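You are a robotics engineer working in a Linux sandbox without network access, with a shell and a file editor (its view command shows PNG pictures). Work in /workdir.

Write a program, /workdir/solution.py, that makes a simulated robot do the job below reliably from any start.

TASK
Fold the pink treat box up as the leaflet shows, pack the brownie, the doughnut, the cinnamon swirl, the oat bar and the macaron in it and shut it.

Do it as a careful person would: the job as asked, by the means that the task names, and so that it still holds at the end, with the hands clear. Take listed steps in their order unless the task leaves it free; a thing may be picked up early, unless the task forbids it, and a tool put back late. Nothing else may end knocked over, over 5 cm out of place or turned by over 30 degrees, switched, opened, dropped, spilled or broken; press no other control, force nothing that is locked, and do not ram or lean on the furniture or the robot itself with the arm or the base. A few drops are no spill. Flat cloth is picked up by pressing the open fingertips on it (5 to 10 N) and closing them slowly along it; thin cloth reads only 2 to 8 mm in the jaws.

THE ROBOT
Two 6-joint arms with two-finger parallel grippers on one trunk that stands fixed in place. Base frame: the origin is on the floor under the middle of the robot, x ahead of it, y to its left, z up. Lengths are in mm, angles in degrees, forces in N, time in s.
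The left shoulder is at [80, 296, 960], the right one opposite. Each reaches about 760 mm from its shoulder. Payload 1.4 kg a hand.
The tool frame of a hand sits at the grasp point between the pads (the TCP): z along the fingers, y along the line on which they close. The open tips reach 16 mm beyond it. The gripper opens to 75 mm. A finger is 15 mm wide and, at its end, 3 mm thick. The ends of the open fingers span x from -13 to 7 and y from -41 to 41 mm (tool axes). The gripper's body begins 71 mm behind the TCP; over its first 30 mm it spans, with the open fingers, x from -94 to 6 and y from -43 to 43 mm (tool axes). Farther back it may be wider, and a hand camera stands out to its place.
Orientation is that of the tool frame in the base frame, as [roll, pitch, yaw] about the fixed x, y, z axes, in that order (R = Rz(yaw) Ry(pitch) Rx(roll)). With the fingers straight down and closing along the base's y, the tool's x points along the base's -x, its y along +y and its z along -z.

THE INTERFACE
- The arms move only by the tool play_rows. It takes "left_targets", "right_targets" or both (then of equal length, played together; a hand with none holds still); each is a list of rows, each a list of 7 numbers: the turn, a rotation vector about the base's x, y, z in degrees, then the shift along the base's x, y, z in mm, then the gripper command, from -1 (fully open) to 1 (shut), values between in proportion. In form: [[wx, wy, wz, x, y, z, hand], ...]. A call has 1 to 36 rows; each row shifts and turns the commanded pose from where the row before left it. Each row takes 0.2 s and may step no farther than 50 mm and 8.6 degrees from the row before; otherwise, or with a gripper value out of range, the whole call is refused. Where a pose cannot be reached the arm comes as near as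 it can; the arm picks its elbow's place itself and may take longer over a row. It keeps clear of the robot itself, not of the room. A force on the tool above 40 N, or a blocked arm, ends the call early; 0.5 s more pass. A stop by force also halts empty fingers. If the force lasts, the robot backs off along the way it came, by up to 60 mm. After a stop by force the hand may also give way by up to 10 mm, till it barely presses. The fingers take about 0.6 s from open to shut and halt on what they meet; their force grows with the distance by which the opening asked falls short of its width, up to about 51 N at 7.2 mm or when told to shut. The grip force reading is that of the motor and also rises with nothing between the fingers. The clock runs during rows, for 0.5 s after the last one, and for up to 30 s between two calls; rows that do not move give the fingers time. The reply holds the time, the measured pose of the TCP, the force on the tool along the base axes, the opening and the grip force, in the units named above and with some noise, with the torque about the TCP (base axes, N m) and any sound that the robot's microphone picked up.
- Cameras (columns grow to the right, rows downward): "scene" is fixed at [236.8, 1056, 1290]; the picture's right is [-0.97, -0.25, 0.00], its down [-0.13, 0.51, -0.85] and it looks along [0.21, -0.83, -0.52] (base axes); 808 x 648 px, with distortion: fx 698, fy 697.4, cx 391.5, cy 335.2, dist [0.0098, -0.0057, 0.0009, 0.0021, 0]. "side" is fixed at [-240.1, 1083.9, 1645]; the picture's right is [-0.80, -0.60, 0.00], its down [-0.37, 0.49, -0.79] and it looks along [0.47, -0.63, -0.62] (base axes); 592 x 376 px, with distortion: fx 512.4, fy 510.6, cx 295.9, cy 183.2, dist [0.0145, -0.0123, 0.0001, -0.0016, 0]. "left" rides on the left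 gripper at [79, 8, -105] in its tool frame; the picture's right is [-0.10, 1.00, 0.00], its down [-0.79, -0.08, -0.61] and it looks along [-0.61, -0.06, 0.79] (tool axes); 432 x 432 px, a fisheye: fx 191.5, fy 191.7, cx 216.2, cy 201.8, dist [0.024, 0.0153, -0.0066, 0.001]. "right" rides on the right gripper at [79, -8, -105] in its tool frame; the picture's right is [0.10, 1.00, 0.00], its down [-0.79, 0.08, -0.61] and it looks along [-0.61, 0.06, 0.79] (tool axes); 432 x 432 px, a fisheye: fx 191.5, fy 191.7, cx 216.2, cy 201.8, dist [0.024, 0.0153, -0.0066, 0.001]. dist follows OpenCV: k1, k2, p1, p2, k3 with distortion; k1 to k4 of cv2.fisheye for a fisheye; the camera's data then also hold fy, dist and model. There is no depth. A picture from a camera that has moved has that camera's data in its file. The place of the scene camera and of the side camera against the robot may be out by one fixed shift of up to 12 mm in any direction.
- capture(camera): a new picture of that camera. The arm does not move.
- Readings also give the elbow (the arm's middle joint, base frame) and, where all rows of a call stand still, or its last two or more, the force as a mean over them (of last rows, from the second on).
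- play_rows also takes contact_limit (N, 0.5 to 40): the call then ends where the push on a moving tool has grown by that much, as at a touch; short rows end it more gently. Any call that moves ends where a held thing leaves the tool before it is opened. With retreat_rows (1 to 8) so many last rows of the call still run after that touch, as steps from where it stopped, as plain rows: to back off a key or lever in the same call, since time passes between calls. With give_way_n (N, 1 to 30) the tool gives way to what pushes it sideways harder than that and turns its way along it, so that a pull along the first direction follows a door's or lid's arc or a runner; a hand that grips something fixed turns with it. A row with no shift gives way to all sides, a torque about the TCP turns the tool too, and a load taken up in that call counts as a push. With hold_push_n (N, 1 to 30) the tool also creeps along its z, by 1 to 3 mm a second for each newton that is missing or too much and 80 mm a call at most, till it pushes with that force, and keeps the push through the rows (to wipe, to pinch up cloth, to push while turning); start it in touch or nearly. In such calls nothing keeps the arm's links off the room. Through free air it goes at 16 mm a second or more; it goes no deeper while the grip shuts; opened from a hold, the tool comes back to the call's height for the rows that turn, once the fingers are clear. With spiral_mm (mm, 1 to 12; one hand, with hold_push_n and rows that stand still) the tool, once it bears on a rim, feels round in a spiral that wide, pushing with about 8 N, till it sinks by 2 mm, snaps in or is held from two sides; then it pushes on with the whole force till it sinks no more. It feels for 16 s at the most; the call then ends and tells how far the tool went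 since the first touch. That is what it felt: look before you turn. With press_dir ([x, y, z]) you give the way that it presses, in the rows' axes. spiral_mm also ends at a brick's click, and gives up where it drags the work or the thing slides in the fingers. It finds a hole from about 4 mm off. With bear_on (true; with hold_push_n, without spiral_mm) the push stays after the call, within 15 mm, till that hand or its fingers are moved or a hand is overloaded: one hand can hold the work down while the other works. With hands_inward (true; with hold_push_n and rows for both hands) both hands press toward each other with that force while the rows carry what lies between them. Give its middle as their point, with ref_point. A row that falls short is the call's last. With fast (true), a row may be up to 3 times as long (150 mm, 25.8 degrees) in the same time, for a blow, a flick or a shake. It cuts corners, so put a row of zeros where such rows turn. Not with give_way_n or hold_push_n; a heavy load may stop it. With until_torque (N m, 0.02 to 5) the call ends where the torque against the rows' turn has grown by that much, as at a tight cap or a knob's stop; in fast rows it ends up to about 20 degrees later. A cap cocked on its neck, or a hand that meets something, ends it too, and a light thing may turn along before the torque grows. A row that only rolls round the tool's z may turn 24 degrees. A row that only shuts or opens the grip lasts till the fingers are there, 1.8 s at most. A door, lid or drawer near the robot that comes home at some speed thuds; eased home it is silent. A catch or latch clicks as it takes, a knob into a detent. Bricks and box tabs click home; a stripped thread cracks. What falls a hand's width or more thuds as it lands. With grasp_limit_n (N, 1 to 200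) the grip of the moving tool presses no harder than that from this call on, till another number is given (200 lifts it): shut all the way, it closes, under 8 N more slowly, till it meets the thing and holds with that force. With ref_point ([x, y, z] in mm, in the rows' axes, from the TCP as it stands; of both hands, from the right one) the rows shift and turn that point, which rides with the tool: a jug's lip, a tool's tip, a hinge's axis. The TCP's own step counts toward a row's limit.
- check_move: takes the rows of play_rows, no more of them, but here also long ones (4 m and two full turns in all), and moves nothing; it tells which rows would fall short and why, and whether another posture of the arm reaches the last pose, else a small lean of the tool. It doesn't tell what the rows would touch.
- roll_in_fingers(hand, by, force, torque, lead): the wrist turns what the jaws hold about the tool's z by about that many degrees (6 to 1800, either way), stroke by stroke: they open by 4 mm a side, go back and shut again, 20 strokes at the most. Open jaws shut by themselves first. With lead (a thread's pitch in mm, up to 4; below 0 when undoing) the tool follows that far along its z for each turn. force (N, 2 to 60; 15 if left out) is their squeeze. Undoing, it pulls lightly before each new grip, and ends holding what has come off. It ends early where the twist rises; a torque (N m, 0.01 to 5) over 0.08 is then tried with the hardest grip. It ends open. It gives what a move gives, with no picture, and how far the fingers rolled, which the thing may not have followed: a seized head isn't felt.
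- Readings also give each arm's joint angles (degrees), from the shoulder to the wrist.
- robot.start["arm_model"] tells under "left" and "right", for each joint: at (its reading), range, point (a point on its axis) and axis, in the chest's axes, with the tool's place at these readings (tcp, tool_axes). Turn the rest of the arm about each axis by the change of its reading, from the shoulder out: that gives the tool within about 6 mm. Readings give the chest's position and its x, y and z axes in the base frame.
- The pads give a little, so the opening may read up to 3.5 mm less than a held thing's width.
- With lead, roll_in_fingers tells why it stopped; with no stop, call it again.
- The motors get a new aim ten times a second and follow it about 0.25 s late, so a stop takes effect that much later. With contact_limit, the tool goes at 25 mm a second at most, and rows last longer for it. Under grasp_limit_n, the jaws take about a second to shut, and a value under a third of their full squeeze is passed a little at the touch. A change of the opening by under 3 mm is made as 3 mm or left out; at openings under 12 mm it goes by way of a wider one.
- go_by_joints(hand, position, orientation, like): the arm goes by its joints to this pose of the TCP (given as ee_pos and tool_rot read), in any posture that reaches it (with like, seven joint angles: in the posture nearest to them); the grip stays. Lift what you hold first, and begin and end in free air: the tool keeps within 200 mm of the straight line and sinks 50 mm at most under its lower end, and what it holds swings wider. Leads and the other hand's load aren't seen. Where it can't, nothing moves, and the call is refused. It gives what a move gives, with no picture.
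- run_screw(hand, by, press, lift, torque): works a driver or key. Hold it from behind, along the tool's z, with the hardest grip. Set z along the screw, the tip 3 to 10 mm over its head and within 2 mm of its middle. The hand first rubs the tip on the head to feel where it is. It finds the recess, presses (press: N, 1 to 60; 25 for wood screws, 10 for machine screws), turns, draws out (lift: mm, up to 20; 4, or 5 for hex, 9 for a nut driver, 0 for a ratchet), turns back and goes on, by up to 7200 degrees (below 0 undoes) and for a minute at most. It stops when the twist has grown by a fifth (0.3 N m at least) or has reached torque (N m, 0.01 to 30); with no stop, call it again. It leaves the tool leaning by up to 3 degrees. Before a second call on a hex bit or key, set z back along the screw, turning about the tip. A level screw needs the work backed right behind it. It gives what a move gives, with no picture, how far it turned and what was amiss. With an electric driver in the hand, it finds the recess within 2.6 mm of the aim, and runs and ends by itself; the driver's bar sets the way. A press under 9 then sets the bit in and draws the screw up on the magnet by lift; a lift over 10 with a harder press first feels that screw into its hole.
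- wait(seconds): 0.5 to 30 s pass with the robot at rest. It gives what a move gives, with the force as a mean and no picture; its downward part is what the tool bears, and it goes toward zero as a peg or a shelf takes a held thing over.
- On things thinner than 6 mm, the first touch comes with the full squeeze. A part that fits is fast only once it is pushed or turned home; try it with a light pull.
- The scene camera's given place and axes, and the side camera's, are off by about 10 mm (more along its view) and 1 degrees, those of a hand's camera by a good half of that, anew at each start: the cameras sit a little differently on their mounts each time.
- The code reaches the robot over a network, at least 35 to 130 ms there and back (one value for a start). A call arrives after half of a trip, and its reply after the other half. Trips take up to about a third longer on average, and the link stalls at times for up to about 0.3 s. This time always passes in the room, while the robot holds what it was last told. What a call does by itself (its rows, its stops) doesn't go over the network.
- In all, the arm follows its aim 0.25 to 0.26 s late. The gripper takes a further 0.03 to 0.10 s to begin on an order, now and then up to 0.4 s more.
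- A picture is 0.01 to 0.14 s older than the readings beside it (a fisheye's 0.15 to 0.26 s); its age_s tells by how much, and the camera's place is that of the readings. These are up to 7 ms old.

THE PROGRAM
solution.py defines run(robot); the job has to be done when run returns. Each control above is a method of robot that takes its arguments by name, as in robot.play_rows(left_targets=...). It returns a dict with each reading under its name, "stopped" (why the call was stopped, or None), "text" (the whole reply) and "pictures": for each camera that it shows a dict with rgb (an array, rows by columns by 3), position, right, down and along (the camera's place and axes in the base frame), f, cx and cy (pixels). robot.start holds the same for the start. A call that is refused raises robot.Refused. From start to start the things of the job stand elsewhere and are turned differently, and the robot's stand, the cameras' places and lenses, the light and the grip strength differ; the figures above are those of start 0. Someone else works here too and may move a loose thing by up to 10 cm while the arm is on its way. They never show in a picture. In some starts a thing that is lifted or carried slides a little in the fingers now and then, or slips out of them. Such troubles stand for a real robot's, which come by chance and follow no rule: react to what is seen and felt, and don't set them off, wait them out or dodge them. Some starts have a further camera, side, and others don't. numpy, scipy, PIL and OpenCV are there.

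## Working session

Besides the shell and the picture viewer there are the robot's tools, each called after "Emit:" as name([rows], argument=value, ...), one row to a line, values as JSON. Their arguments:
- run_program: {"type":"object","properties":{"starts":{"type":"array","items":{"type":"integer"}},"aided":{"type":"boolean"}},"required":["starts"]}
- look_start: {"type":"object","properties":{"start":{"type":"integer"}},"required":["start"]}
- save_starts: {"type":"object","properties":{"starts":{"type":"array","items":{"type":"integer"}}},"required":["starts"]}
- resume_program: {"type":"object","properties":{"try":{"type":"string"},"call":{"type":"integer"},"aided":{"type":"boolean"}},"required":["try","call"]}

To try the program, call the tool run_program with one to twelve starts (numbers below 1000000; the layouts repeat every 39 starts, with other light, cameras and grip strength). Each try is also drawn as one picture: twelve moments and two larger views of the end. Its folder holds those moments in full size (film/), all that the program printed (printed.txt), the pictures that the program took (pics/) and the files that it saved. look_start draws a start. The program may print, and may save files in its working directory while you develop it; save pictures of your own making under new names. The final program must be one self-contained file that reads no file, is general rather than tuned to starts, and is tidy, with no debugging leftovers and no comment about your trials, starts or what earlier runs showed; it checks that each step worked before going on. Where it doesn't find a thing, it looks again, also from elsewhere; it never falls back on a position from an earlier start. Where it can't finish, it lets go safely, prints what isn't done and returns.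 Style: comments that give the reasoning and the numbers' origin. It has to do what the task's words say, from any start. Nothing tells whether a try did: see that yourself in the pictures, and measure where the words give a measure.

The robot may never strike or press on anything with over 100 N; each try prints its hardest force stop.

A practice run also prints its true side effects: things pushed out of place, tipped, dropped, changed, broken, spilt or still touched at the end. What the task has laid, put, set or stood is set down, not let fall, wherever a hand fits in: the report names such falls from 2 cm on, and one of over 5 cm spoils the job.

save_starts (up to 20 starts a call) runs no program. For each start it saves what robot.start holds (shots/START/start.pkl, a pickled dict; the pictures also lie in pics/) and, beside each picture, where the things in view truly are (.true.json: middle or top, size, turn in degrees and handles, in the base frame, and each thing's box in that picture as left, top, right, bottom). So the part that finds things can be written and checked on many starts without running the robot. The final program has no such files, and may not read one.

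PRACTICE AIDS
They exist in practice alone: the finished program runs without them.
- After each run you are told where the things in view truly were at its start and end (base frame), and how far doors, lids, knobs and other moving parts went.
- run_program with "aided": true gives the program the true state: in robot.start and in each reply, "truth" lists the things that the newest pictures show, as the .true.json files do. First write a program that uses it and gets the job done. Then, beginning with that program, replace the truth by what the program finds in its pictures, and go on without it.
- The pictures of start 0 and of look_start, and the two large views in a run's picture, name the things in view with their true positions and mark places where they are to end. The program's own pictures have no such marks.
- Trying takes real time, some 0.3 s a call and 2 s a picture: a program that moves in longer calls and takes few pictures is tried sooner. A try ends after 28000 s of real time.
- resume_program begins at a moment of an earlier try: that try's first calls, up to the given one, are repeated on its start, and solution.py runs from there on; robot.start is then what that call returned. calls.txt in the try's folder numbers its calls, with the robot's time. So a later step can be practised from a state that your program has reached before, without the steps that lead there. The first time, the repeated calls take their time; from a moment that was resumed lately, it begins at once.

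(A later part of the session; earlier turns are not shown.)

```bash
cd /workdir && cat src/9_job.py src/8c_shut.py
```

```text
# -------------------------------------------------------------------------------- the job

# Calibration poses: how far from the arm's foot they are centred, then for each the hand's
# (yaw, lean, toward) and the fingertips' (ahead, left, height).  They spread all joint angles.
LOOKS = {
    "left": (340, [(0, 0, 0, -20, 30, 150), (80, 0, 0, 0, -40, 110), (80, 30, 0, 60, 20, 80),
                   (0, 30, 90, 0, 100, 80), (0, 30, -90, 20, -70, 80), (-70, 20, 180, -20, 50, 90),
                   (-85, 25, 0, 90, 60, 80), (-85, 0, 0, 40, 20, 50)]),
    "right": (420, [(0, 0, 0, 0, -60, 130), (50, 0, 0, 20, -70, 110), (45, 25, -55, 60, -90, 90),
                    (0, 25, 0, 100, -40, 110), (0, 35, 0, 140, 10, 75), (-40, 30, -30, 90, -20, 75),
                    (-50, 25, 70, 50, 10, 90), (-50, 0, 0, 20, 20, 80)])}


class Job:
    """The steps of the job.  Each one raises Stopped unless it is seen to have worked."""

    def __init__(self, robot):
        self.link = Link(robot)
        self.left, self.right = Arm(self.link, "left"), Arm(self.link, "right")
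        self.box = self.room = self.packer = None

    def calibrate(self, arm, box_sigma):
        centre, looks = LOOKS[arm.side]
        azimuth = bearing(self.box.pose[:3, 3] - MOUNT[arm.side])
        frame, shots = planar(*MOUNT[arm.side][:2], azimuth, TABLE) @ shift(centre, 0, 0), []
        arm.anchor()
        for yaw, lean, toward, *spot in looks:
            options = [frame @ tool_at(hanging(k * yaw, k * lean, toward), spot)
                       for k in (1, 0.85, 0.7, 0.5)]
            arm.travel(max(options, key=lambda T: min(5, margin(arm.side, T))), OPEN)
            self.link.wait(0.5)
            shots.append((self.link.capture(arm.side), arm.read))
        arm.calibration, self.box.pose = calibrate(arm.side, shots, self.box.pose,
                                                   self.box.angles, box_sigma)
        return [view for view, _ in shots]

    def survey(self):
        cameras = list(self.link.robot.start["pictures"])
        place = find_blank([self.link.capture(camera) for camera in cameras])
        if place is None:
            raise Stopped("the blank is not in sight")
        self.box = Box(self.link, place)
        views = self.calibrate(self.left, (40, 40, 5))
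        self.left.park()
        views += [self.box.register(camera) for camera in cameras if camera not in MOUNT]
        self.room = Room(views + [self.left.view(), self.right.view()], self.box.pose)

    def draw_near(self):
        """Slide the box under a fingertip until the left hand can work on its right side."""
        arm, box = self.left, self.box

        def ease(place):
            return Flap(Box(self.link, planar(*place, TABLE)), arm, "right side").ease

        for _ in range(4):
            if ease(box.place) > 1:
                return
            places = [box.place + (x, y, 0) for x in range(-180, 61, 20) for y in range(-80, 161, 20)
                      if box.place[0] + x > self.room.edge + 75]
            cost = self.room.crowding(places, box.angles) + norm(places - box.place) / 15
            goal = places[np.argmin(cost - [3 * ease(place) for place in places])]
            upright = hanging(bearing(box.pose[:3, 3] - MOUNT["left"]))
            R = arm.above(tool_at(upright, apply(box.pose, (0, 30, 0))), 60)[:3, :3]

            def spot(place, z):
                return tool_at(R, apply(planar(*place, TABLE), (0, 30, z)))

            box.approach(arm, lambda: spot(box.place, 60), 0)
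            # 10 N of pressure; the table's friction then takes about 5.5 N to overcome.
            force = vec(*5.5 * polar(bearing(goal - box.place)), -10)
            route = self.room.route(box.place, goal, box.angles)
            arm.follow([(spot(box.place, 8), 0)]
                       + [(loaded("left", spot(box.place, 1), force * EZ), 0)] * 3
                       + [(loaded("left", spot(place, 1), force), 0) for place in route], pace=10)
            arm.follow([(shift(0, 0, z) @ arm.now, 0) for z in (0, 5, 70)])
            box.pose = planar(*goal, TABLE)
            box.look(arm)
        raise Stopped("the blank does not slide")

    def bring(self, least_y, tolerance=(15, 25, 8)):
        """Move the box to its working place by its right side, unless it is there."""
        arm, box = self.left, self.box
        goal = self.room.place(box.angles, least_y)
        for _ in range(3):
            if (np.abs(box.place - goal) < tolerance).all():
                return
            self.draw_near()
            hinge = Hinge(box, arm, (96.5, 0), 0, [(0, 0, 30), (0, 0, 70)])
            hinge.way_round = max((1, -1), key=lambda way: min(
                margin("left", planar(*place, TABLE) @ tool_at(hanging(90 * way), (96.5, 0, 30)))
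                for place in (box.place, goal)))
            u = 40 * cos(box.angles["right side"])
            hinge.approach(0, u, 70, TIP, 40, 115)
            arm.follow([(hinge.at(0, u, 32), 40), (hinge.at(0, 0, 32), 0)], squeeze=25)
            arm.check_grip("right side", *ONE_LAYER)
            grip = inv(box.pose) @ hinge.at(0, 0, 32)
            arm.follow([(planar(*place, TABLE) @ grip, 0)
                        for place in self.room.route(box.place, goal, box.angles)])
            box.pose = planar(*goal, TABLE)
            arm.follow([(hinge.at(0, u, z), 40) for z in (32, 32, 32, 75)], squeeze=200)
            box.look(arm)
        raise Stopped("the box does not come to its working place")

    def fold_side(self, name):
        if name == "right side":
            self.draw_near()
        else:
            self.bring(190)
        Flap(self.box, self.left, name).fold(136, 6)
        self.box.check(name, 65)

    def calibrate_right(self):
        self.bring(190)
        self.left.park()
        self.calibrate(self.right, (0.5, 0.5, 0.1))
        self.right.park()

    def lift_inner_wall(self):
        self.bring(190)
        Flap(self.box, self.left, "inner wall").lift()

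    def fold_ear(self, name):
        self.bring(190, (20, 30, 10))
        fold_ear(self.box, self.left, name)
        self.box.check(name, 60)

    def raise_front(self):
        if self.box.angles["inner wall"] < 12:
            self.lift_inner_wall()
        self.bring(190, (25, 30, 12))
        pin_base(self.box, self.left)
        raise_front_wall(self.box, self.right)
        self.right.park()
        self.left.move(shift(0, 15, 90) @ self.left.now)
        self.box.check("front wall", 25)

    def lock_front(self):
        box, left, right = self.box, self.left, self.right
        self.bring(140)
        pin_base(box, left)
        hinge = Hinge(box, right, (-55, -79), -90, [(-35, 70, 80), (0, 0, 60), (0, 0, 17)], CANTS[3:])
        square = {name: 90 for name in PANELS if name.endswith(("side", "ear", "front wall"))}
        self.link.sounds, sprung = "", None
        try:
            roll_inner_wall(hinge)
            sprung = box.angles, box.ranges
            box.angles, box.ranges = {**box.angles, **square, "wall top": 55, "inner wall": 121}, {}
            left.follow([(shift(*box.pose[:3, :3] @ away) @ left.now, 0)
                         for away in ((0, 0, 8), (0, 25, 80), (65, 25, 80))])
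            for y in (-75, -78, -72, -75):
                if press_wall_top(box, left, 70, y, hinge) and "click" in self.link.sounds:
                    break
        finally:
            if sprung and "click" not in self.link.sounds:
                box.angles, box.ranges = sprung
            left.follow([(left.above(shift(0, y, 0) @ left.now, 100), 0) for y in (10, 130)])
            if hinge.where(TIP)[1] < 45:
                let_front_wall_go(hinge)
        right.park()
        if "click" not in self.link.sounds:
            raise Stopped("the tabs have not clicked")
        box.angles.update({"wall top": 88, "inner wall": 92})

    def fold_lid_part(self, name):
        self.bring(140, (20, 40, 10))
        flap = Flap(self.box, self.left, name)
        if name == "flap":
            # Left at about 55 degrees, it keeps clear of the wings, and is tucked in later.
            flap.fold(108, 0)
            self.box.check(name, 35)
        else:
            flap.fold(125, 2)
            flap.flatten(160 if name == "right wing" else 150)
            self.box.check(name, 72)

    def raise_back(self):
        self.bring(140, (20, 40, 10))
        crease_back_wall(self.box, self.left)
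        press_wall_top(self.box, self.left, 0, -76)   # each grip on it eases the tabs out a little

    def pack(self):
        if not self.packer:
            self.bring(140, (20, 25, 10))
            self.packer = Packer(self.box, self.room, self.left, self.right)
        self.link.food = True
        self.packer.pack_one()

    def shut(self):
        box, lid = self.box, Lid(self.box, self.left, self.right)
        self.right.park()
        lid.swing_over()
        try:
            lid.tuck()
            lid.press_home()
        finally:
            box.expect({"back wall": (89, 35, 90), "lid": (91, 25, 93), "flap": (88, 30, 90)})
        # Seen from the side, a lid that has come up again stands out against the table.
        self.left.travel(self.left.above(box.pose @ tool_at(hanging(), (-50, 0, 0)), 150), OPEN, 150)
        box.look(self.left)
        self.left.park()
        box.check("lid", 175 - box.angles["back wall"])

    def steps(self):
        """(what is done, method, arguments), in order."""
        return [("find the blank", self.survey),
                ("fold the right side", self.fold_side, "right side"),
                ("calibrate the right arm", self.calibrate_right),
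                ("fold the left side", self.fold_side, "left side"),
                ("lift the inner wall's edge", self.lift_inner_wall),
                *((f"fold the {where} ear", self.fold_ear, f"{where} ear")
                  for where in ("right front", "left front", "left back", "right back")),
                ("raise the front wall", self.raise_front),
                ("lock the front wall", self.lock_front),
                *((f"fold the lid's {name}", self.fold_lid_part, name)
                  for name in ("flap", "right wing", "left wing")),
                ("raise the back wall", self.raise_back),
                *((f"pack treat {i + 1} of 5", self.pack) for i in range(len(TREATS))),
                ("shut the lid", self.shut)]

    def clear_hands(self):
        for action in (Arm.withdraw, Arm.park):
            for arm in sorted((self.left, self.right), key=lambda a: -a.now[2, 3]):
                try:
                    action(arm)
                except Stopped as why:
                    print(why)

    def attempt(self, what, method, *arguments):
        for _ in range(4):
            try:
                return method(*arguments)
            except Stopped as why:
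                print(f"{what}: {why}")
                self.clear_hands()
                if self.room:
                    self.box.search()
        raise Failed(what)


def run(robot):
    job = Job(robot)
    steps = job.steps()
    for i, step in enumerate(steps):
        try:
            job.attempt(*step)
        except Failed:
            print("Not done:", ", ".join(what for what, *_ in steps[i:]))
            return
    print("The box is folded, packed and shut.")


# ------------------------------------------------------------------------------- shutting

class Lid:
    """Shuts the lid.  The left hand pushes it from behind; the right hand first keeps the box
    from sliding away and then serves as a shoehorn for the flap."""

    HORN = vec(-10, 0, 16)          # the corner of the right fingertips that is lowest when canted

    def __init__(self, box, left, right):
        self.box, self.left, self.right = box, left, right
        self.back = Hinge(box, left, (0, 79), 90,
                          [(-20, 150, 70), (-40, 10, 160), (-40, 0, 100), (0, -130, 56)])
        self.front = Hinge(box, right, (10, 79), -90,
                           [(-45, 160, 35), (5, 190, 76), (-28, 141, 48)], CANTS[4:])

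    def pushing(self, angle, r, lean, force=0.0, wall=90.0, off=0.0):
        """The left fingertips on the lid's back, r from its hinge."""
        normal = polar(wall + angle - 90)
        spot = 53.2 * polar(wall) + r * polar(wall + angle) + (CARD + off) * normal + (0, CARD / 2)
        return self.back.at(lean, *spot, TIP, *force * normal[::-1]), 0

    def horn(self, lean, u, z, force=0.0):
        return self.front.at(lean, u, z, self.HORN, 0, force), 0

    def swing_over(self):
        """Raise the lid and hold it 30 degrees short of shut."""
        box, left, right = self.box, self.left, self.right
        wall, angle = box.angles["back wall"], box.angles["lid"]

        def under(wall, lean, depth, off=0.0):
            """The side of the fingers against the lid's far edge, that far up from their tips."""
            edge = 53.2 * polar(wall) + 149.3 * polar(wall + angle)
            spot = edge - depth * polar(lean + 90) + (finger_thickness(depth) + off) * polar(lean)
            return self.back.at(lean, *spot), 0

        low = wall + angle < 65
        box.approach(left, lambda: (under(wall, -20, 40, 40) if low else
                                    self.pushing(angle, 115, -40, 0, wall, 30))[0], 0, 165 + 70 * (not low))
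        self.front.approach(-45, 185, 40, self.HORN, 0, 90)
        right.follow([self.horn(-45, 160, 35)])
        box.expect({"back wall": (48, 20, 90), "lid": (35, 0, 70)})     # if it has to be let go
        if low:
            left.follow([under(wall + (75 - wall - angle) * k, -20 - 20 * k, 40 - 10 * k)
                         for k in np.linspace(0, 1, 10)], pace=20)
        left.follow([self.pushing(angle, 115, -40), self.pushing(angle, 70, -40, 1.5)], pace=20)
        box.pose = box.pose @ shift(0, -6, 0)       # it has slid up to the right hand
        left.follow([self.pushing(a, 70 + 0.7 * a, a / 6 - 40, 2.5 - a / 50)
                     for a in np.linspace(angle + 5, 60, 12)]
                    # Back toward the hinge, to leave room; the crease takes 150 N mm.
                    + [self.pushing(60, r, -30, 150 / r) for r in np.linspace(110, 35, 8)], pace=12)

    def tuck(self):
        """Bend the flap under, and let it slide down the right fingers into the box."""
        box, left, right = self.box, self.left, self.right

        def flap_edge():
            angle = box.angles["back wall"] + box.angles["lid"]
            return ((53.2 * polar(box.angles["back wall"]) + 147.8 * polar(angle)
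                     + 44 * polar(angle + box.angles["flap"])) * (-1, 1) + (0, CARD / 2))

        box.expect({"back wall": (88, 84, 90), "lid": (62, 45, 75),
                    "flap": (box.angles["flap"], 30, 80)})
        right.follow([self.horn(-45, 225, 45), self.horn(-35, 225, 100)])
        box.look(right)
        right.follow([self.horn(-10, *flap_edge() + (30, 0)), self.horn(5, *flap_edge() + (18, -12))])
        box.look(right)
        u, z = flap_edge() + (6, -12)
        # The fingertips end 8 mm inside the front wall and 9 mm below its top.
        right.follow([self.horn(5 - 30 * k, u + (141 - u) * k, z + (63 - z) * k ** 0.7, 3.5 * k)
                      for k in np.linspace(0, 1, 16)] + [self.horn(-25, 141, 63, 3.5)] * 3
                     + [self.horn(-28, 141, 48, 3.5)] * 3, pace=6)
        left.follow([self.pushing(a, r, -30, 4) for a, r in ((62, 50), (64, 65), (68, 70), (76, 74),
                                                            (83, 78), (83, 78))], pace=3)
        right.follow([self.horn(-35, 155, 70, 1), self.horn(-35, 190, 110)], pace=12)
        right.park()

    def press_home(self):
        left = self.left
        left.follow([self.pushing(a, r, -10, 3) for a, r in ((83, 100), (85, 120), (91, 120))], pace=4)
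        left.link.wait(5)                           # the creases set meanwhile
        left.follow([(shift(0, 0, z) @ left.now, 0) for z in (10, 80)], pace=10)
        left.park()
```

```bash
cd /workdir && cat src/8a_treats.py src/8b_pack.py
```

```text
# ----------------------------------------------------------------------- finding the treats

BOARD, BOARD_HEIGHT = vec(95, 125), 12.0            # half sizes and thickness of the serving board
# Half sizes (one for what is round), height, the heights between which it shows its own colour,
# and its place in the box: the round ones at the back, which is filled first.
TREATS = {"macaron": ((21.5,), 24, (4, 20), (0, 44)),
          "cinnamon swirl": ((26,), 22, (6, 16), (54, 38)),
          "doughnut": ((26,), 23, (8, 16), (-54, 38)),
          "oat bar": ((37.5, 20), 22, (22,), (34, -22)),
          "brownie": ((25, 25), 28, (0, 28), (-45, -22))}
# Logs of red/green, blue/green, brightness and grain, less those of the board: their means and
# spreads as measured in pictures.  A thing with several looks has several rows.
COLOURS = [
    ("brownie", (0.01, 0.30, -0.85, 0.37), (0.073, 0.18, 0.17, 0.64)),
    ("doughnut", (0.07, -0.02, 0.08, 0.72), (0.036, 0.08, 0.18, 0.37)),
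    ("doughnut", (-0.05, 0.20, 0.18, 0.93), (0.057, 0.1, 0.18, 0.35)),
    ("cinnamon swirl", (0.08, 0.05, -0.22, 0.74), (0.056, 0.11, 0.16, 0.39)),
    ("oat bar", (0.06, -0.14, 0.07, -0.03), (0.026, 0.08, 0.1, 0.45)),
    ("macaron", (-0.53, 0.02, 0.25, 0.10), (0.038, 0.057, 0.12, 0.64)),
    ("board", (0.00, -0.01, 0.00, -0.20), (0.012, 0.024, 0.067, 0.29)),
    ("board", (0.02, -0.06, -0.23, 0.46), (0.047, 0.094, 0.16, 0.41)),
    ("board", (-0.02, 0.05, 0.10, -0.24), (0.015, 0.028, 0.072, 0.35)),
    ("table", (-0.56, 0.40, 0.03, -0.74), (0.025, 0.038, 0.16, 0.63)),
    ("card", (0.00, 0.69, 0.29, -0.56), (0.045, 0.053, 0.17, 0.75)),
    ("robot", (-0.32, 0.66, -0.55, -0.16), (0.032, 0.061, 0.22, 0.76)),
    ("unknown", (-0.1, 0.2, -0.1, 0.5), (0.3, 0.4, 0.6, 1))]


def footprint(half, z=0.0):
    """Outline of a disc (one half size) or a rectangle (two)."""
    if len(half) == 1:
        return np.array([(*half[0] * polar(angle), z) for angle in range(0, 360, 20)])
    return edge_points(symmetric(half * vec(1, -1), half), 15, 0)[0] + z * EZ


def distance(beyond):
    """Least signed distance of points from a block, given how far each lies beyond its faces."""
    return (norm(beyond.clip(0)) + beyond.max(axis=-1).clip(None, 0)).min(axis=-1)


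def finger(gap, side):
    """Points on one finger in the tool frame; it widens toward the hand's body."""
    return np.array([(x, side * (gap / 2 + y), 16 - up)
                     for up in range(0, 89, 8) for y in (0, finger_thickness(up))
                     for x in np.linspace(7, -np.interp(up, (0, 25, 45, 60, 70),
                                                        (12, 26, 42, 62, 94)), 5)])


class Treat:
    """A treat, and where it was last seen."""

    def __init__(self, name):
        self.half, self.height, coloured, self.slot = TREATS[name]
        self.name, self.width, self.pose = name, 2 * self.half[-1], None
        self.opening = min(OPEN, self.width + 24)
        # The blurred rim does not count for its colour.
        self.hull = np.concatenate([footprint(0.93 * vec(*self.half), z) for z in coloured])
        self.symmetry = 15 if len(self.half) == 1 else 90 if np.ptp(self.half) == 0 else 180

    def distance(self, points):
        p = apply(inv(self.pose), points)
        across = np.abs(p[..., :2]) if len(self.half) == 2 else norm(p[..., None, :2])
        return distance(np.concatenate([across - self.half, p[..., 2:] - self.height], axis=-1))


class Sight:
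    """A hand camera's view with, for each thing, the chance that a pixel shows it."""

    def __init__(self, arm):
        self.view = view = arm.view()
        light = np.log(view.rgb.sum(axis=2))
        colour = cv2.GaussianBlur(np.dstack([view.red, view.blue, light]), (0, 0), 1)
        self.slope = np.hypot(*map(norm, np.gradient(colour, axis=(0, 1))))
        grain = cv2.medianBlur(np.uint8(np.minimum(1000 * self.slope, 255)), 9)
        colour = np.dstack([colour, np.log(np.float32(grain) + 5)])
        # The oat bar differs from the board by less than the light on the board varies, so each
        # pixel is compared with the plain wood around it.
        self.wood = wood = (view.blue < -0.45) & (np.abs(view.red) < 0.13)
        colour -= np.median(colour[wood], axis=0) if wood.sum() > 8000 else (0, -0.7, 0.6, 3)
        for limits in ((0.12, 0.25, 0.5, 0.4), (0.04, 0.09, 0.2, 0.4)):
            plain = np.float32((np.abs(colour) < limits).all(axis=2))
            colour -= (cv2.blur(colour * plain[..., None], (121, 121))
                       / (cv2.blur(plain, (121, 121)) + 0.03)[..., None])
        odds = {}
        for name, mean, spread in COLOURS:              # Student's t with 8 degrees of freedom
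            squares = np.float32(((colour - mean) / spread) ** 2).sum(axis=2)
            odds[name] = odds.get(name, 0) + (1 + squares / 8) ** -6 / float(np.prod(spread))
        fingers = sum(self.mask(arm.now, finger(arm.gap, side)) for side in (1, -1))
        clear = cv2.dilate(fingers, np.ones((5, 5))) == 0
        self.chance = {name: clear * odds[name] / sum(odds.values()) for name in odds}

    def mask(self, T, points):
        hull = cv2.convexHull(np.int32(16 * self.view.project(apply(T, points))))
        return cv2.fillConvexPoly(np.zeros(self.slope.shape, np.uint8), hull, 1, shift=4)

    def covers(self, treat, T):
        """Whether a treat at T would lie within the lens's circle and not behind the hand."""
        pixels = self.view.project(apply(T, treat.hull)) - [self.view.data[k] for k in ("cx", "cy")]
        return (norm(pixels).max() < 205 and pixels[:, 1].max() < 30
                and sum(self.chance.values())[self.mask(T, treat.hull) > 0].mean() > 0.92)

    def search(self, image, half, height, yaws, region):
        """(x, y, yaw) at which a footprint covers the most of an image within a region."""
        image = np.float32(image * self.mask(shift(0, 0, height), region * (1, 1, 0)))
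        return match([self.view], [image], height, 4, [footprint(half)], yaws)[0]

    def fit(self, treat, place, z):
        """A treat's pose near a place, by colour and outline, and how well it shows (0 to 1)."""
        alike = ("cinnamon swirl", "doughnut")
        inside = sum(self.chance[name] for name in (alike if treat.name in alike else [treat.name]))
        inside -= 0.4 * (sum(self.chance.values()) - self.chance["robot"])
        outline = 10 * self.slope.clip(0, 0.08) - 0.5

        def score(place):
            mask = self.mask(planar(*place, z), treat.hull)
            rim = cv2.morphologyEx(mask, cv2.MORPH_GRADIENT, np.ones((3, 3)))
            return inside[mask > 0].sum() + outline[rim > 0].sum()

        T = planar(*climb(score, place, (4, 4, 6 * (len(treat.half) - 1)), 4)[0], z)
        mask = self.mask(T, treat.hull) > 0
        return T, self.chance[treat.name][mask].sum() / (mask.sum() + 100)


# -------------------------------------------------------------------------------- packing

GRASP = vec(-3, 0, 6)               # where between the pads a treat's middle is held
GENTLE = 4                          # N; soft food keeps a dent from about 7 N on
CAMERA_BODY = np.array([(x, y, -85) for x in range(15, 96, 10) for y in (-25, 0, 25)])


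class Packer:
    """Finds the treats and carries them into the box."""

    def __init__(self, box, room, left, right):
        self.box, self.room, self.arms = box, room, (right, left)
        self.waiting, self.packed = [Treat(name) for name in TREATS], []
        self.board = box.pose @ shift(40, -280, 0)  # until it is seen: the table before the box

    def in_box(self, place):
        return (np.abs(apply(inv(self.box.pose), (*place[:2], 0))[:2]) < (96.5, 79)).all()

    def level(self, place):
        """Height of what a treat at that place lies on."""
        on_board = (np.abs(apply(inv(self.board), (*place[:2], 0))[:2]) < BOARD).all()
        return TABLE + (CARD if self.in_box(place) else BOARD_HEIGHT * on_board)

    def around(self, T, half):
        return np.maximum(apply(T, footprint(half)), (self.room.edge, -np.inf, 0))

    def update(self, sight):
        """Note where the waiting treats show, and forget those that should show and do not."""
        for treat in self.waiting:
            known = treat.pose is not None
            region = (self.around(treat.pose, (150,)) if known else
                      np.r_[self.around(self.board, BOARD + 90), self.around(self.box.pose, (170,))])
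            place = sight.search(sight.chance[treat.name], treat.half, TABLE + 25,
                                 range(0, treat.symmetry, 15), region)
            T, shown = sight.fit(treat, place, self.level(place))
            expected = known and sight.covers(treat, treat.pose)
            if shown > 0.27 and sight.covers(treat, T) and (expected or not known):
                treat.pose = T
            elif expected:
                treat.pose = None

    def look_down(self, T):
        """Look at a place from 30 cm above it, with the right hand unless it is out of reach."""
        def options():
            for arm, lean in itertools.product(self.arms, (0, 8, -8, 16, -16, 24, 32)):
                out = bearing(T[:3, 3] - MOUNT[arm.side])
                yield arm, tool_at(hanging(out, lean, out), T[:3, 3], vec(58, 0, 200))

        arm, target = max(options(), key=lambda option: min(5, margin(option[0].side, option[1])))
        self.go(arm, target, 130)
        return Sight(arm)

    def go(self, arm, target, height):
        for other in self.arms:
            if other is not arm:
                other.park()
        arm.travel(target, OPEN, height)
        arm.anchor()

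    def survey(self):
        """Find the board and all waiting treats, looking farther afield while one is missing."""
        for _ in range(3):
            before, sight = self.board, self.look_down(self.board)
            self.board = planar(*sight.search(sight.wood, BOARD, TABLE + BOARD_HEIGHT,
                                              range(0, 180, 4), self.around(before, (380,))), TABLE)
            if norm((self.board - before)[:2, 3]) < 50:
                break
        self.update(sight)
        for T in [self.box.pose @ shift(0, -50, 0)] + [self.board @ shift(*130 * polar(angle), 0)
                                                       for angle in range(45, 360, 90)]:
            if any(treat.pose is None for treat in self.waiting):
                self.update(self.look_down(T))

    def others(self, treat):
        return [t for t in self.waiting + self.packed if t is not treat and t.pose is not None]

    def slot(self, treat):
        """The free place in the box that is nearest to the treat's own, in the box's frame."""
        places = np.array(list(itertools.product(range(-120, 121, 4), range(-80, 81, 4), (0, 90))))
        outlines = np.array([apply(planar(*place), footprint(treat.half, 10))
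                             for place in places + (*treat.slot, 0)])
        # 166 by 121 mm are left between the wings, the flap and the back ears.
        room = np.min([((83, 63) - np.abs(outlines[..., :2] - (0, 3))).min(axis=(1, 2))]
                      + [t.distance(apply(self.box.pose, outlines)) - 3 for t in self.others(treat)],
                      axis=0)
        best = np.argmin(norm(places) - 50 * room.clip(None, 0))
        return planar(*places[best] + (*treat.slot, 0), CARD)

    def ease(self, treat, arm, T, gap):
        """How freely a hand comes down to T: its clearance in mm, unless the reach is tighter.

        Card gives way, so the walls may be brushed."""
        reach = min(margin(arm.side, shift(0, 0, z) @ T) for z in (0, 70))
        if reach < 2:
            return reach - 10
        hand = apply(T, np.r_[finger(gap, 1), finger(gap, -1), CAMERA_BODY])
        x, y, z = apply(inv(self.box.pose), hand).T
        inward = np.minimum(95 - np.abs(x), 72.5 - np.abs(y - 1.7))
        walls = distance(np.c_[inward if self.in_box(T[:2, 3]) else -10 - inward, z - 57])
        lid = distance(np.c_[np.abs(x) - 100, 120 - y, z - 50 - 0.52 * (y - 79)])   # with its wings
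        return min(9, reach + 3, walls + 3, lid, *(t.distance(hand) for t in self.others(treat)))

    def plan(self, treat):
        """The best way to move a treat: its ease, the arm, the grip in the treat's frame and the
        release in the box's.  Where the reach asks for it, the treat is set down a little aslant."""
        def release(arm, grip, tilt):
            out = bearing(apply(self.box.pose, slot[:3, 3]) - MOUNT[arm.side]) - self.box.place[2]
            T = pose(turn(vec(*polar(out - 90), 0), tilt) @ slot[:3, :3], slot[:3, 3])
            T = shift(0, 0, CARD - apply(T, footprint(treat.half))[:, 2].min()) @ T @ grip
            # The box is measured more closely than the treats, so 4 mm less will do in it.
            return min(9, self.ease(treat, arm, self.box.pose @ T, treat.width + 7) + 4) - tilt / 8, T

        slot, plans, first = self.slot(treat), [], operator.itemgetter(0)
        for lean, arm in itertools.product((22, 12, 0, 30, -8, 38, 46), self.arms):
            # The fingers' lowest corner stays 3.5 mm over what the treat lies on.
            height = 3.5 + 10 * cos(lean) + 10 * sin(abs(lean))
            grips = [tool_at(hanging(yaw, lean, yaw), height * EZ, GRASP)
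                     for yaw in range(0, 360, treat.symmetry)]
            take = max(((self.ease(treat, arm, treat.pose @ grip, treat.opening), grip)
                        for grip in grips), key=first)
            leave = max((release(arm, grip, tilt) for grip in grips for tilt in (0, 8, 16)), key=first)
            plans.append((min(take[0], leave[0]) - abs(lean - 15) / 20, arm, take[1], leave[1]))
        return max(plans, key=first)

    def rake(self, treat):
        """Draw a treat that cannot be gripped toward the right arm, with two fingertips."""
        arm, out = self.arms[0], bearing(treat.pose[:3, 3] - MOUNT["right"])
        frame = planar(*treat.pose[:2, 3], out, treat.pose[2, 3])
        far = apply(inv(frame) @ treat.pose, footprint(treat.half))[:, 0].max()

        def behind(lean, pull, z):
            return frame @ tool_at(hanging(0, lean), (far + 15 + lean / 2 - pull, 0, z), PAD)

        lean = max(range(0, 61, 5), key=lambda lean: min(3, margin("right", behind(lean, 0, 9))))
        self.go(arm, behind(lean, 0, 50), 85)
        arm.follow([(behind(lean, *spot), 22) for spot in ((0, 50), (0, 9), (85, 9), (75, 60))],
                   pace=8)

    def pick(self, treat):
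        """Take a treat, which may have been moved on the way.  Gives the arm, grip and release."""
        for _ in range(4):
            ease, arm, grip, release = self.plan(treat)
            before = treat.pose @ grip
            self.go(arm, shift(0, 0, 70) @ before, 85)
            self.update(Sight(arm))
            if treat.pose is None or ease < -3:
                break
            grip = min((planar(0, 0, yaw) @ grip for yaw in range(0, 360, treat.symmetry)),
                       key=lambda grip: norm(rotvec(inv(before) @ treat.pose @ grip)))
            T, gap = treat.pose @ grip, treat.opening
            if norm((T - before)[:3, 3]) < 15 and self.ease(treat, arm, T, gap) > min(ease - 2, 3):
                arm.follow([(shift(0, 0, z) @ T, gap) for z in (60, 15, 0, 0)], pace=15)
                arm.move(T, 0, rows=6, squeeze=GENTLE)
                arm.check_grip(treat.name, treat.width - 16, treat.width + 8)
                return arm, grip, release
        raise Stopped(f"the {treat.name} is not where it was")

    def put(self, treat, arm, grip, release):
        """Carry the held treat just over the wall, set it down and see that it lies there."""
        box, gap = self.box, arm.gap
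        arm.move(shift(0, 0, 65) @ arm.target, pace=15)
        for _ in range(3):
            arm.travel(shift(0, 0, 70) @ box.pose @ release, 0, 75, pace=25, squeeze=GENTLE)
            if box.look(arm) < 12:
                break
        arm.check_grip(treat.name, gap - 10, gap + 3)
        T = box.pose @ release
        arm.follow([(shift(0, 0, z) @ T, 0) for z in (70, 12, 5, 0, -1)], pace=15)
        arm.follow([(T, gap + 9)] * 4 + [(shift(0, 0, 80) @ T, gap + 9)], pace=15)
        sight, T = Sight(arm), T @ inv(grip)
        if sight.view.pink[sight.mask(T, treat.hull) > 0].mean() > 0.4:
            raise Stopped(f"the {treat.name} does not lie in its place")
        treat.pose = T

    def pack_one(self):
        """Pack the first treat that can be gripped, raking one nearer if none can."""
        for _ in range(4):
            if any(treat.pose is None for treat in self.waiting):
                self.survey()
            seen = [treat for treat in self.waiting if treat.pose is not None]
            if not seen:
                raise Stopped(f"the {self.waiting[0].name} is not in sight")
            treat = next((treat for treat in seen if self.plan(treat)[0] > -3), None)
            if treat:
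                try:
                    held = self.pick(treat)
                finally:
                    treat.pose = None               # unknown until it is seen in the box
                self.put(treat, *held)
            elif self.in_box(seen[0].pose[:2, 3]):  # it has slipped in by itself
                treat = seen[0]
            else:
                self.rake(seen[0])
                seen[0].pose = None
                continue
            self.waiting.remove(treat)
            return self.packed.append(treat)
        raise Stopped(f"the {self.waiting[0].name} cannot be gripped")
```

```bash
cd /workdir && cat src/2_blank.py src/3_calib.py
```

```text
# ------------------------------------------------------------------------------ the blank

# The blank's frame has its origin on the table under the middle of the base, x toward the right
# side and y toward the lid.  The outlines are measured in pictures of the flat blank.
CARD = 3.0                          # thickness; the hinges lie half way through it


def mirrored(outline, sx=-1, sy=1):
    return [(sx * x, sy * y) for x, y in outline[::sx * sy]]


def symmetric(*half):
    return list(half) + mirrored(half)


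SIDE = [(96.5, -75.7), (150, -75.7), (150, 75.7), (96.5, 75.7)]
EAR = [(99.5, 75.7), (148.5, 75.7), (148.5, 117.5), (139, 136), (99.5, 136)]
WING = [(92, 138), (103.5, 141), (114.6, 150.5), (125.8, 166.5), (137, 189), (137, 256.5),
        (92, 272.3)]
PANELS = {  # name: parent, a point of the hinge, the bearing in which the panel leaves it, outline
    "base": (None, None, None, symmetric((96.5, -79), (96.5, 79))),
    "right side": ("base", (96.5, 0), 0, SIDE),
    "left side": ("base", (-96.5, 0), 180, mirrored(SIDE)),
    "right back ear": ("right side", (124, 75.7), 90, EAR),
    "left back ear": ("left side", (-124, 75.7), 90, mirrored(EAR)),
    "right front ear": ("right side", (124, -75.7), -90, mirrored(EAR, 1, -1)),
    "left front ear": ("left side", (-124, -75.7), -90, mirrored(EAR, -1, -1)),
    "front wall": ("base", (0, -79), -90, symmetric((98, -132.3), (98, -79))),
    "wall top": ("front wall", (0, -132.3), -90, symmetric((93, -139), (93, -132.3))),
    "inner wall": ("wall top", (0, -139), -90, symmetric(
        (36, -190.5), (38, -193), (68, -193), (70, -190.5), (90.5, -190.5), (93, -139))),
    "back wall": ("base", (0, 79), 90, symmetric((96.5, 79), (96.5, 132.2))),
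    "lid": ("back wall", (0, 132.2), 90, symmetric((92, 132.2), (92, 280))),
    "right wing": ("lid", (92, 215), 0, WING),
    "left wing": ("lid", (-92, 215), 180, mirrored(WING)),
    "flap": ("lid", (0, 280), 90, symmetric((87, 280), (75, 324))),
}
FLAT = dict.fromkeys(PANELS, 0.0)


def panel_poses(angles):
    """For each panel, the pose that takes its flat outline to its folded place."""
    poses = {"base": np.eye(4)}
    for name, (parent, point, leaves, _) in PANELS.items():
        if parent:
            R, on_hinge = turn(vec(*polar(leaves - 90), 0), angles[name]), vec(*point, CARD / 2)
            poses[name] = poses[parent] @ pose(R, on_hinge - R @ on_hinge)
    return poses


def edge_points(outline, spacing, phase):
    """Points along a counter-clockwise outline, and the outward normals there."""
    corners, points, normals = np.array(outline, float), [], []
    for a, edge in zip(corners, np.roll(corners, -1, 0) - corners):
        count = max(1, round(norm(edge) / spacing))
        points += [(*(a + edge * (i + phase) / count), 0) for i in range(count)]
        normals += [vec(edge[1], -edge[0], 0) / norm(edge)] * count
    return np.array(points), np.array(normals)


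CORNERS = {name: edge_points(panel[3], 25, 0)[0] for name, panel in PANELS.items()}
EDGES = {name: edge_points(panel[3], 4, 0.5) for name, panel in PANELS.items()}


# ------------------------------------------------------------------------------- pictures

def soft_step(x):
    return 0.5 + 0.5 * np.tanh(x / 2)


def sample(image, pixels):
    pixels = np.float32(pixels if pixels.ndim == 3 else pixels[None])
    return cv2.remap(image, pixels, None, cv2.INTER_LINEAR)


class View:
    """A picture with its camera's pose, labelled by colour."""

    def __init__(self, picture, food=False):
        self.data = picture
        u, _, vt = np.linalg.svd(np.column_stack([picture[k] for k in ("right", "down", "along")]))
        self.pose = pose(u @ vt, picture["position"])
        # Log colour ratios do not change with the light.  Taken relative to the card, which is
        # the one large thing near (0.42, 0), they lose the camera's colour cast as well.
        rgb = cv2.GaussianBlur(np.float32(picture["rgb"]), (0, 0), 0.7) + 2
        red, blue = np.log(rgb[..., 0] / rgb[..., 1]), np.log(rgb[..., 2] / rgb[..., 1])
        card = (red > 0.25) & (red < 0.65) & (np.abs(blue) < 0.18) & (rgb[..., 0] > 90)
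        red0, blue0, light0 = ([np.median(a[card]) for a in (red, blue, rgb[..., 0])]
                               if card.sum() > 200 else (0.42, 0.0, 180.0))
        self.rgb, self.red, self.blue = rgb / light0, red - red0, blue - blue0
        light = np.log(self.rgb.max(axis=2))
        self.pink = (soft_step((self.red + 0.2) / 0.04) * soft_step((0.4 - self.red) / 0.05)
                     * soft_step((self.blue + 0.2) / 0.04) * soft_step((light + 1.1) / 0.1))
        # The ground is the green table or the brown board and floor.  The robot is grey, so it
        # counts for neither: what it hides is unknown.  So does brown once food hides the box.
        green, brown = (-0.7 - self.red - self.blue) / 0.04, (-0.5 - self.blue) / 0.04
        ground = np.minimum(green, -brown) if food else np.maximum(green, brown)
        self.ground = soft_step(ground) * soft_step((light + 1.5) / 0.1)
        self.table = self.ground * (self.red < -0.47)
        self.evidence = self.pink - self.ground

    def project(self, points):
        """Pixels of points in the base frame."""
        x, y, z = np.moveaxis(apply(inv(self.pose), points), -1, 0)
        k = self.data["dist"]
        if self.data["model"] == "fisheye":
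            r = np.hypot(x, y) + 1e-9
            t = np.minimum(np.arctan2(r, z), 1.9)
            scale = t * np.polyval([*k[3::-1], 1], t * t) / r
            a, b = x * scale, y * scale
        else:
            x, y = x / np.maximum(z, 1), y / np.maximum(z, 1)
            r2 = np.minimum(x * x + y * y, 2)
            scale = np.polyval([k[4], k[1], k[0], 1], r2)
            a = x * scale + 2 * k[2] * x * y + k[3] * (r2 + 2 * x * x)
            b = y * scale + 2 * k[3] * x * y + k[2] * (r2 + 2 * y * y)
        return np.stack([self.data["cx"] + self.data["f"] * a,
                         self.data["cy"] + self.data["fy"] * b], -1)

    def faces(self, box, angles):
        """For each panel, the pose of the face that it turns toward the camera."""
        for name, T in panel_poses(angles).items():
            T = box @ T
            upper = (self.pose[:3, 3] - T[:3, 3]) @ T[:3, 2] > CARD / 2
            yield name, T @ shift(0, 0, CARD) if upper else T

    def silhouette(self, box, angles):
        outlines = [apply(T, CORNERS[name]) for name, T in self.faces(box, angles)]
        pixels = np.int32(16 * self.project(np.concatenate(outlines)))
        mask = np.zeros(self.pink.shape, np.uint8)
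        for outline in np.split(pixels, np.cumsum([len(o) for o in outlines[:-1]])):
            cv2.fillPoly(mask, [outline], 1, shift=4)
        return mask

    def support(self, box, angles):
        """Pink pixels less ground pixels within the model's silhouette."""
        mask = self.silhouette(box, angles)
        return cv2.mean(self.evidence, mask)[0] * cv2.countNonZero(mask)

    def agreement(self, box, angles):
        """1 where the model covers no ground, and all of the pink patches that it touches."""
        mask, pink = self.silhouette(box, angles) > 0, self.pink > 0.5
        patches = cv2.connectedComponents(np.uint8(pink))[1]
        touched = np.isin(patches, np.unique(patches[mask & pink]))
        return (mask & pink).sum() / (touched.sum() + (self.ground[mask] > 0.5).sum() + 300)

    def find_edges(self, pixels, normals, reach):
        """Along each normal, the offset at which pink gives way to ground, and if it does so."""
        steps = np.arange(-reach - 3, reach + 6.1, 0.5)
        lines = pixels[:, None] + steps[:, None] * normals[:, None]
        pink, ground, rgb = (sample(a, lines) for a in (self.pink, self.ground, self.rgb))
        colour = np.concatenate([0.5 * rgb, 1.5 * (rgb[..., :1] - rgb[..., 1:2])], axis=2)
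        offsets = steps[6:-12]

        def beside(a, pixels_out):
            first = round(6 + 2 * pixels_out)
            return a[:, first:first + len(offsets)]

        slope = norm(beside(colour, 0.5) - beside(colour, -0.5))
        drop = (np.minimum(beside(pink, -3), beside(pink, -2))
                - np.minimum(beside(pink, 1.5), beside(pink, 2.5))).clip(0)
        drop *= np.maximum(beside(ground, 3), beside(ground, 6))     # beyond the dark cut edge
        rows = np.arange(len(pixels))
        best = (np.sqrt(slope) * drop * np.exp(-0.5 * (offsets / reach) ** 2)).argmax(axis=1)
        found = drop[rows, best] > 0.3
        near = (best[:, None] + np.arange(-3, 4)).clip(0, len(offsets) - 1)
        weight = slope[rows[:, None], near] ** 6 + 1e-20            # centre of the steepest part
        return (offsets[near] * weight).sum(axis=1) / weight.sum(axis=1), found

    def match_outline(self, box, angles, reach):
        """Pair the model's silhouette with the picture's.

        Gives points by panel, and for each the pixel found and the normal there."""
        mask, points, targets, normals = self.silhouette(box, angles), {}, [], []
        for name, T in self.faces(box, angles):
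            flat, out = EDGES[name]
            pixels = self.project(apply(T, flat))
            along = self.project(apply(T, flat + np.cross(EZ, out))) - pixels
            outward = self.project(apply(T, flat + out)) - pixels
            normal = along[:, ::-1] * (1, -1) / (norm(along)[:, None] + 1e-9)
            normal *= np.sign((outward * normal).sum(axis=1))[:, None]
            eye = apply(inv(T), self.pose[:3, 3])
            offset, found = self.find_edges(pixels, normal, reach)
            found &= abs(eye[2]) > 0.12 * norm(flat - eye)          # not seen edge-on
            found &= sample(mask, pixels + 2 * normal)[0] + sample(mask, pixels + 4 * normal)[0] == 0
            points[name] = flat[found]
            targets.append((pixels + offset[:, None] * normal)[found])
            normals.append(normal[found])
        return points, np.concatenate(targets), np.concatenate(normals)

    def fit_outline(self, box, angles, slack, loose, reaches):
        """Fit the box's pose and its hinges to the picture, by robust Gauss-Newton steps.

        slack holds the expected errors of the pose (turn about the camera, shift) and loose
        those of the hinges.  Gives pose, angles and the number of edge points that agree."""
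        eye, sigma = shift(*self.pose[:3, 3]), np.r_[slack, list(loose.values())]

        def state(x):
            bent = {name: angles[name] + d for name, d in zip(loose, x[6:])}
            return eye @ twist(x) @ inv(eye) @ box, {**angles, **bent}

        def misses(x):
            placed = np.concatenate([apply(T, points[n]) for n, T in self.faces(*state(x))])
            return ((self.project(placed) - targets) * normals).sum(axis=1)

        x = np.zeros(len(sigma))
        for reach in reaches:
            points, targets, normals = self.match_outline(*state(x), reach)
            miss = misses(x)
            J = np.column_stack([(misses(x + 0.01 * e) - miss) / 0.01 for e in np.eye(len(x))])
            for i in range(5):
                scale = max(0.7, reach / (2 + i))
                weight = (scale + miss ** 2 / scale) ** -2
                step = -np.linalg.solve(J.T * weight @ J + np.diag(sigma ** -2),
                                        J.T @ (weight * miss) + x / sigma ** 2)
                x, miss = x + step, miss + J @ step
        return *state(x), int((np.abs(miss) < 1.5).sum())

    def track(self, box, angles, ranges):
        """Find the box, standing on the table, near where it was."""
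        box, angles, _ = fit_area([self], box, angles, ranges)
        loose = {name: 4 if name in ranges else 1 for name in PANELS
                 if name in ranges or angles[name]}
        return self.fit_outline(box, angles, (0.3, 0.3, 3, 10, 10, 1.5), loose, (6, 4, 3))


def fit_area(views, box, angles, ranges):
    """Slide the box, and bend hinges within their ranges, until it covers the most pink."""
    def state(x):
        bent = {name: np.clip(a, *ranges[name]) for name, a in zip(ranges, x[3:])}
        return box @ planar(*x[:3]), {**angles, **bent}

    def score(x):
        # The small cost keeps what the pictures do not show at its expected value.
        return sum(view.support(*state(x)) for view in views) - 2 * np.abs(x - start).sum()

    start = np.r_[0.0, 0, 0, [angles[name] for name in ranges]]
    steps = np.r_[16, 16, 5, [8] * len(ranges)]
    x, _ = climb(score, start, steps, 2)
    for i, (low, high) in enumerate(ranges.values(), 3):
        x = max([np.r_[x[:i], a, x[i + 1:]] for a in np.arange(low, high, 6)] + [x], key=score)
    x, best = climb(score, x, steps / 2, 3)
    return *state(x), best


def top_view(view, image, height, cell):
    """An image resampled on a level grid over the work area; rows are y, columns x."""
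    x, y = np.meshgrid(np.arange(-100, 1000, cell), np.arange(-600, 900, cell))
    return sample(image, view.project(np.stack([x, y, np.full(x.shape, height)], -1))), x, y


def match(views, images, height, cell, outlines, yaws):
    """Where a level shape covers the most of the views' images: (x, y, yaw), and that sum."""
    grids = [top_view(view, image, height, cell) for view, image in zip(views, images)]
    total, (_, x, y) = sum(grid[0] for grid in grids), grids[0]
    half, found = int(norm(np.concatenate(outlines)).max() / cell) + 1, []
    for yaw in yaws:
        shape = np.zeros((2 * half + 1, 2 * half + 1), np.float32)
        for outline in outlines:
            cells = apply(planar(0, 0, yaw), outline)[:, :2] / cell + half
            cv2.fillPoly(shape, [np.int32(cells.round())], 1)
        cover = cv2.filter2D(total, -1, shape, borderType=cv2.BORDER_CONSTANT)
        i = cover.argmax()
        found.append((vec(x.flat[i], y.flat[i], yaw), cover.flat[i] * cell ** 2))
    return max(found, key=lambda fit: fit[1])


def find_blank(views):
    """Pose of the flat blank: where its shape, at any turn, covers most pink and least ground."""
    place, cover = match(views, [view.evidence for view in views], TABLE + CARD, 6,
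                         list(CORNERS.values()), range(-180, 180, 5))
    # The blank covers 0.125 square metres; ask for a third of that.
    return fit_area(views, planar(*place, TABLE), FLAT, {})[0] if cover > 40000 else None

# ---------------------------------------------------------------------------- calibration

class Calibration:
    """How an arm truly differs from its readings."""

    # Expected errors: six joint offsets, shift of the arm's foot, turn and shift of its camera.
    SIGMA = vec(1.5, 1, 1, 3, 3, 3, 8, 8, 8, 0.5, 0.5, 0.5, 5, 5, 5)

    def __init__(self, side, x=np.zeros(15)):
        self.side, self.offsets, self.foot, self.camera_error = side, x[:6], x[6:9], x[9:15]

    def true(self, read):
        return shift(*self.foot) @ forward(self.side, joints(self.side, read) + self.offsets)

    def read(self, true):
        """The inverse of true, kept just inside what the joints can do."""
        q = joints(self.side, shift(*-self.foot) @ true) - self.offsets
        lowest = np.r_[JOINT_MIN[:2], ELBOW_CRANK + 3, JOINT_MIN[3:]]
        return forward(self.side, np.clip(q, lowest + 0.7, JOINT_MAX - 0.7))

    def camera(self, read_tool, read_camera):
        """The true pose of the hand camera."""
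        return (self.true(read_tool) @ shift(*self.camera_error[3:]) @ inv(read_tool)
                @ read_camera @ pose(turn(self.camera_error[:3])))


OPEN_TIPS = np.array([(4.5, -39.5, 16), (4.5, 39.5, 16)])    # their corners that the camera sees


def find_fingertips(views, tool):
    """Pixels of the two open fingertips: the ends of what is dark in the mean of many views."""
    light = np.mean([view.rgb.max(axis=2) for view in views], axis=0)
    rows, columns = np.indices(light.shape)
    tips = []
    for u, v in views[0].project(apply(tool, OPEN_TIPS)):
        window = (abs(columns - u) < 22) & (abs(rows - v - 8) < 30)
        dark, bright = np.percentile(light[window], [5, 60])
        _, labels, stats, _ = cv2.connectedComponentsWithStats(
            np.uint8(window & (light < (dark + bright) / 2)))
        finger = labels == 1 + stats[1:, cv2.CC_STAT_AREA].argmax()
        top = rows[finger].min()
        tips.append((columns[finger & (rows < top + 3)].mean(), top - 0.5))
    return np.array(tips)


def calibrate(side, shots, box, angles, box_sigma):
    """Calibration and the blank's pose from (view, read tool pose) pairs of the blank.

    Each outline gives the camera's pose against the blank; the fingertips tie the camera to the
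    tool.  The second round starts from the first one's result, so it may search more narrowly."""
    views, tools = zip(*shots)
    cameras, tips = [view.pose for view in views], find_fingertips(views, tools[0])
    sigma, bent = np.r_[Calibration.SIGMA, box_sigma], {n: 4 for n in angles if angles[n]}

    def place(x):
        calibration = Calibration(side, x)
        for view, tool, camera in zip(views, tools, cameras):
            view.pose = calibration.camera(tool, camera)
        return calibration, box @ planar(*x[15:])

    def misses(x):
        calibration, blank = place(x)
        errors = [inv(views[i].pose) @ blank @ seen for i, seen in sightings]
        pixels = views[0].project(apply(calibration.true(tools[0]), OPEN_TIPS))
        return np.r_[np.ravel([(rotvec(e) / 0.3, e[:3, 3]) for e in errors]),
                     (pixels - tips).ravel() / 0.7, x / sigma]

    x = np.zeros(len(sigma))
    for slack, reaches in ((4, (20, 14, 9, 5, 3)), (2, (8, 5, 3, 3))):
        blank, sightings = place(x)[1], []
        for i, view in enumerate(views):
            near = fit_area([view], blank, angles, {})[0]
            seen, _, count = view.fit_outline(near, angles, slack * vec(1, 1, 1, 5, 5, 5), bent,
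                                              reaches)
            if count > 80:
                sightings.append((i, inv(seen) @ view.pose))
        if len(sightings) < 5:
            raise Stopped(f"the {side} camera does not show the blank well enough")
        x = least_squares(misses, x, loss="cauchy", f_scale=2 * slack - 2).x
    if np.median(np.abs(misses(x)[:6 * len(sightings)])) > 1.5:
        raise Stopped(f"the {side} camera's views of the blank disagree")
    return place(x)
```

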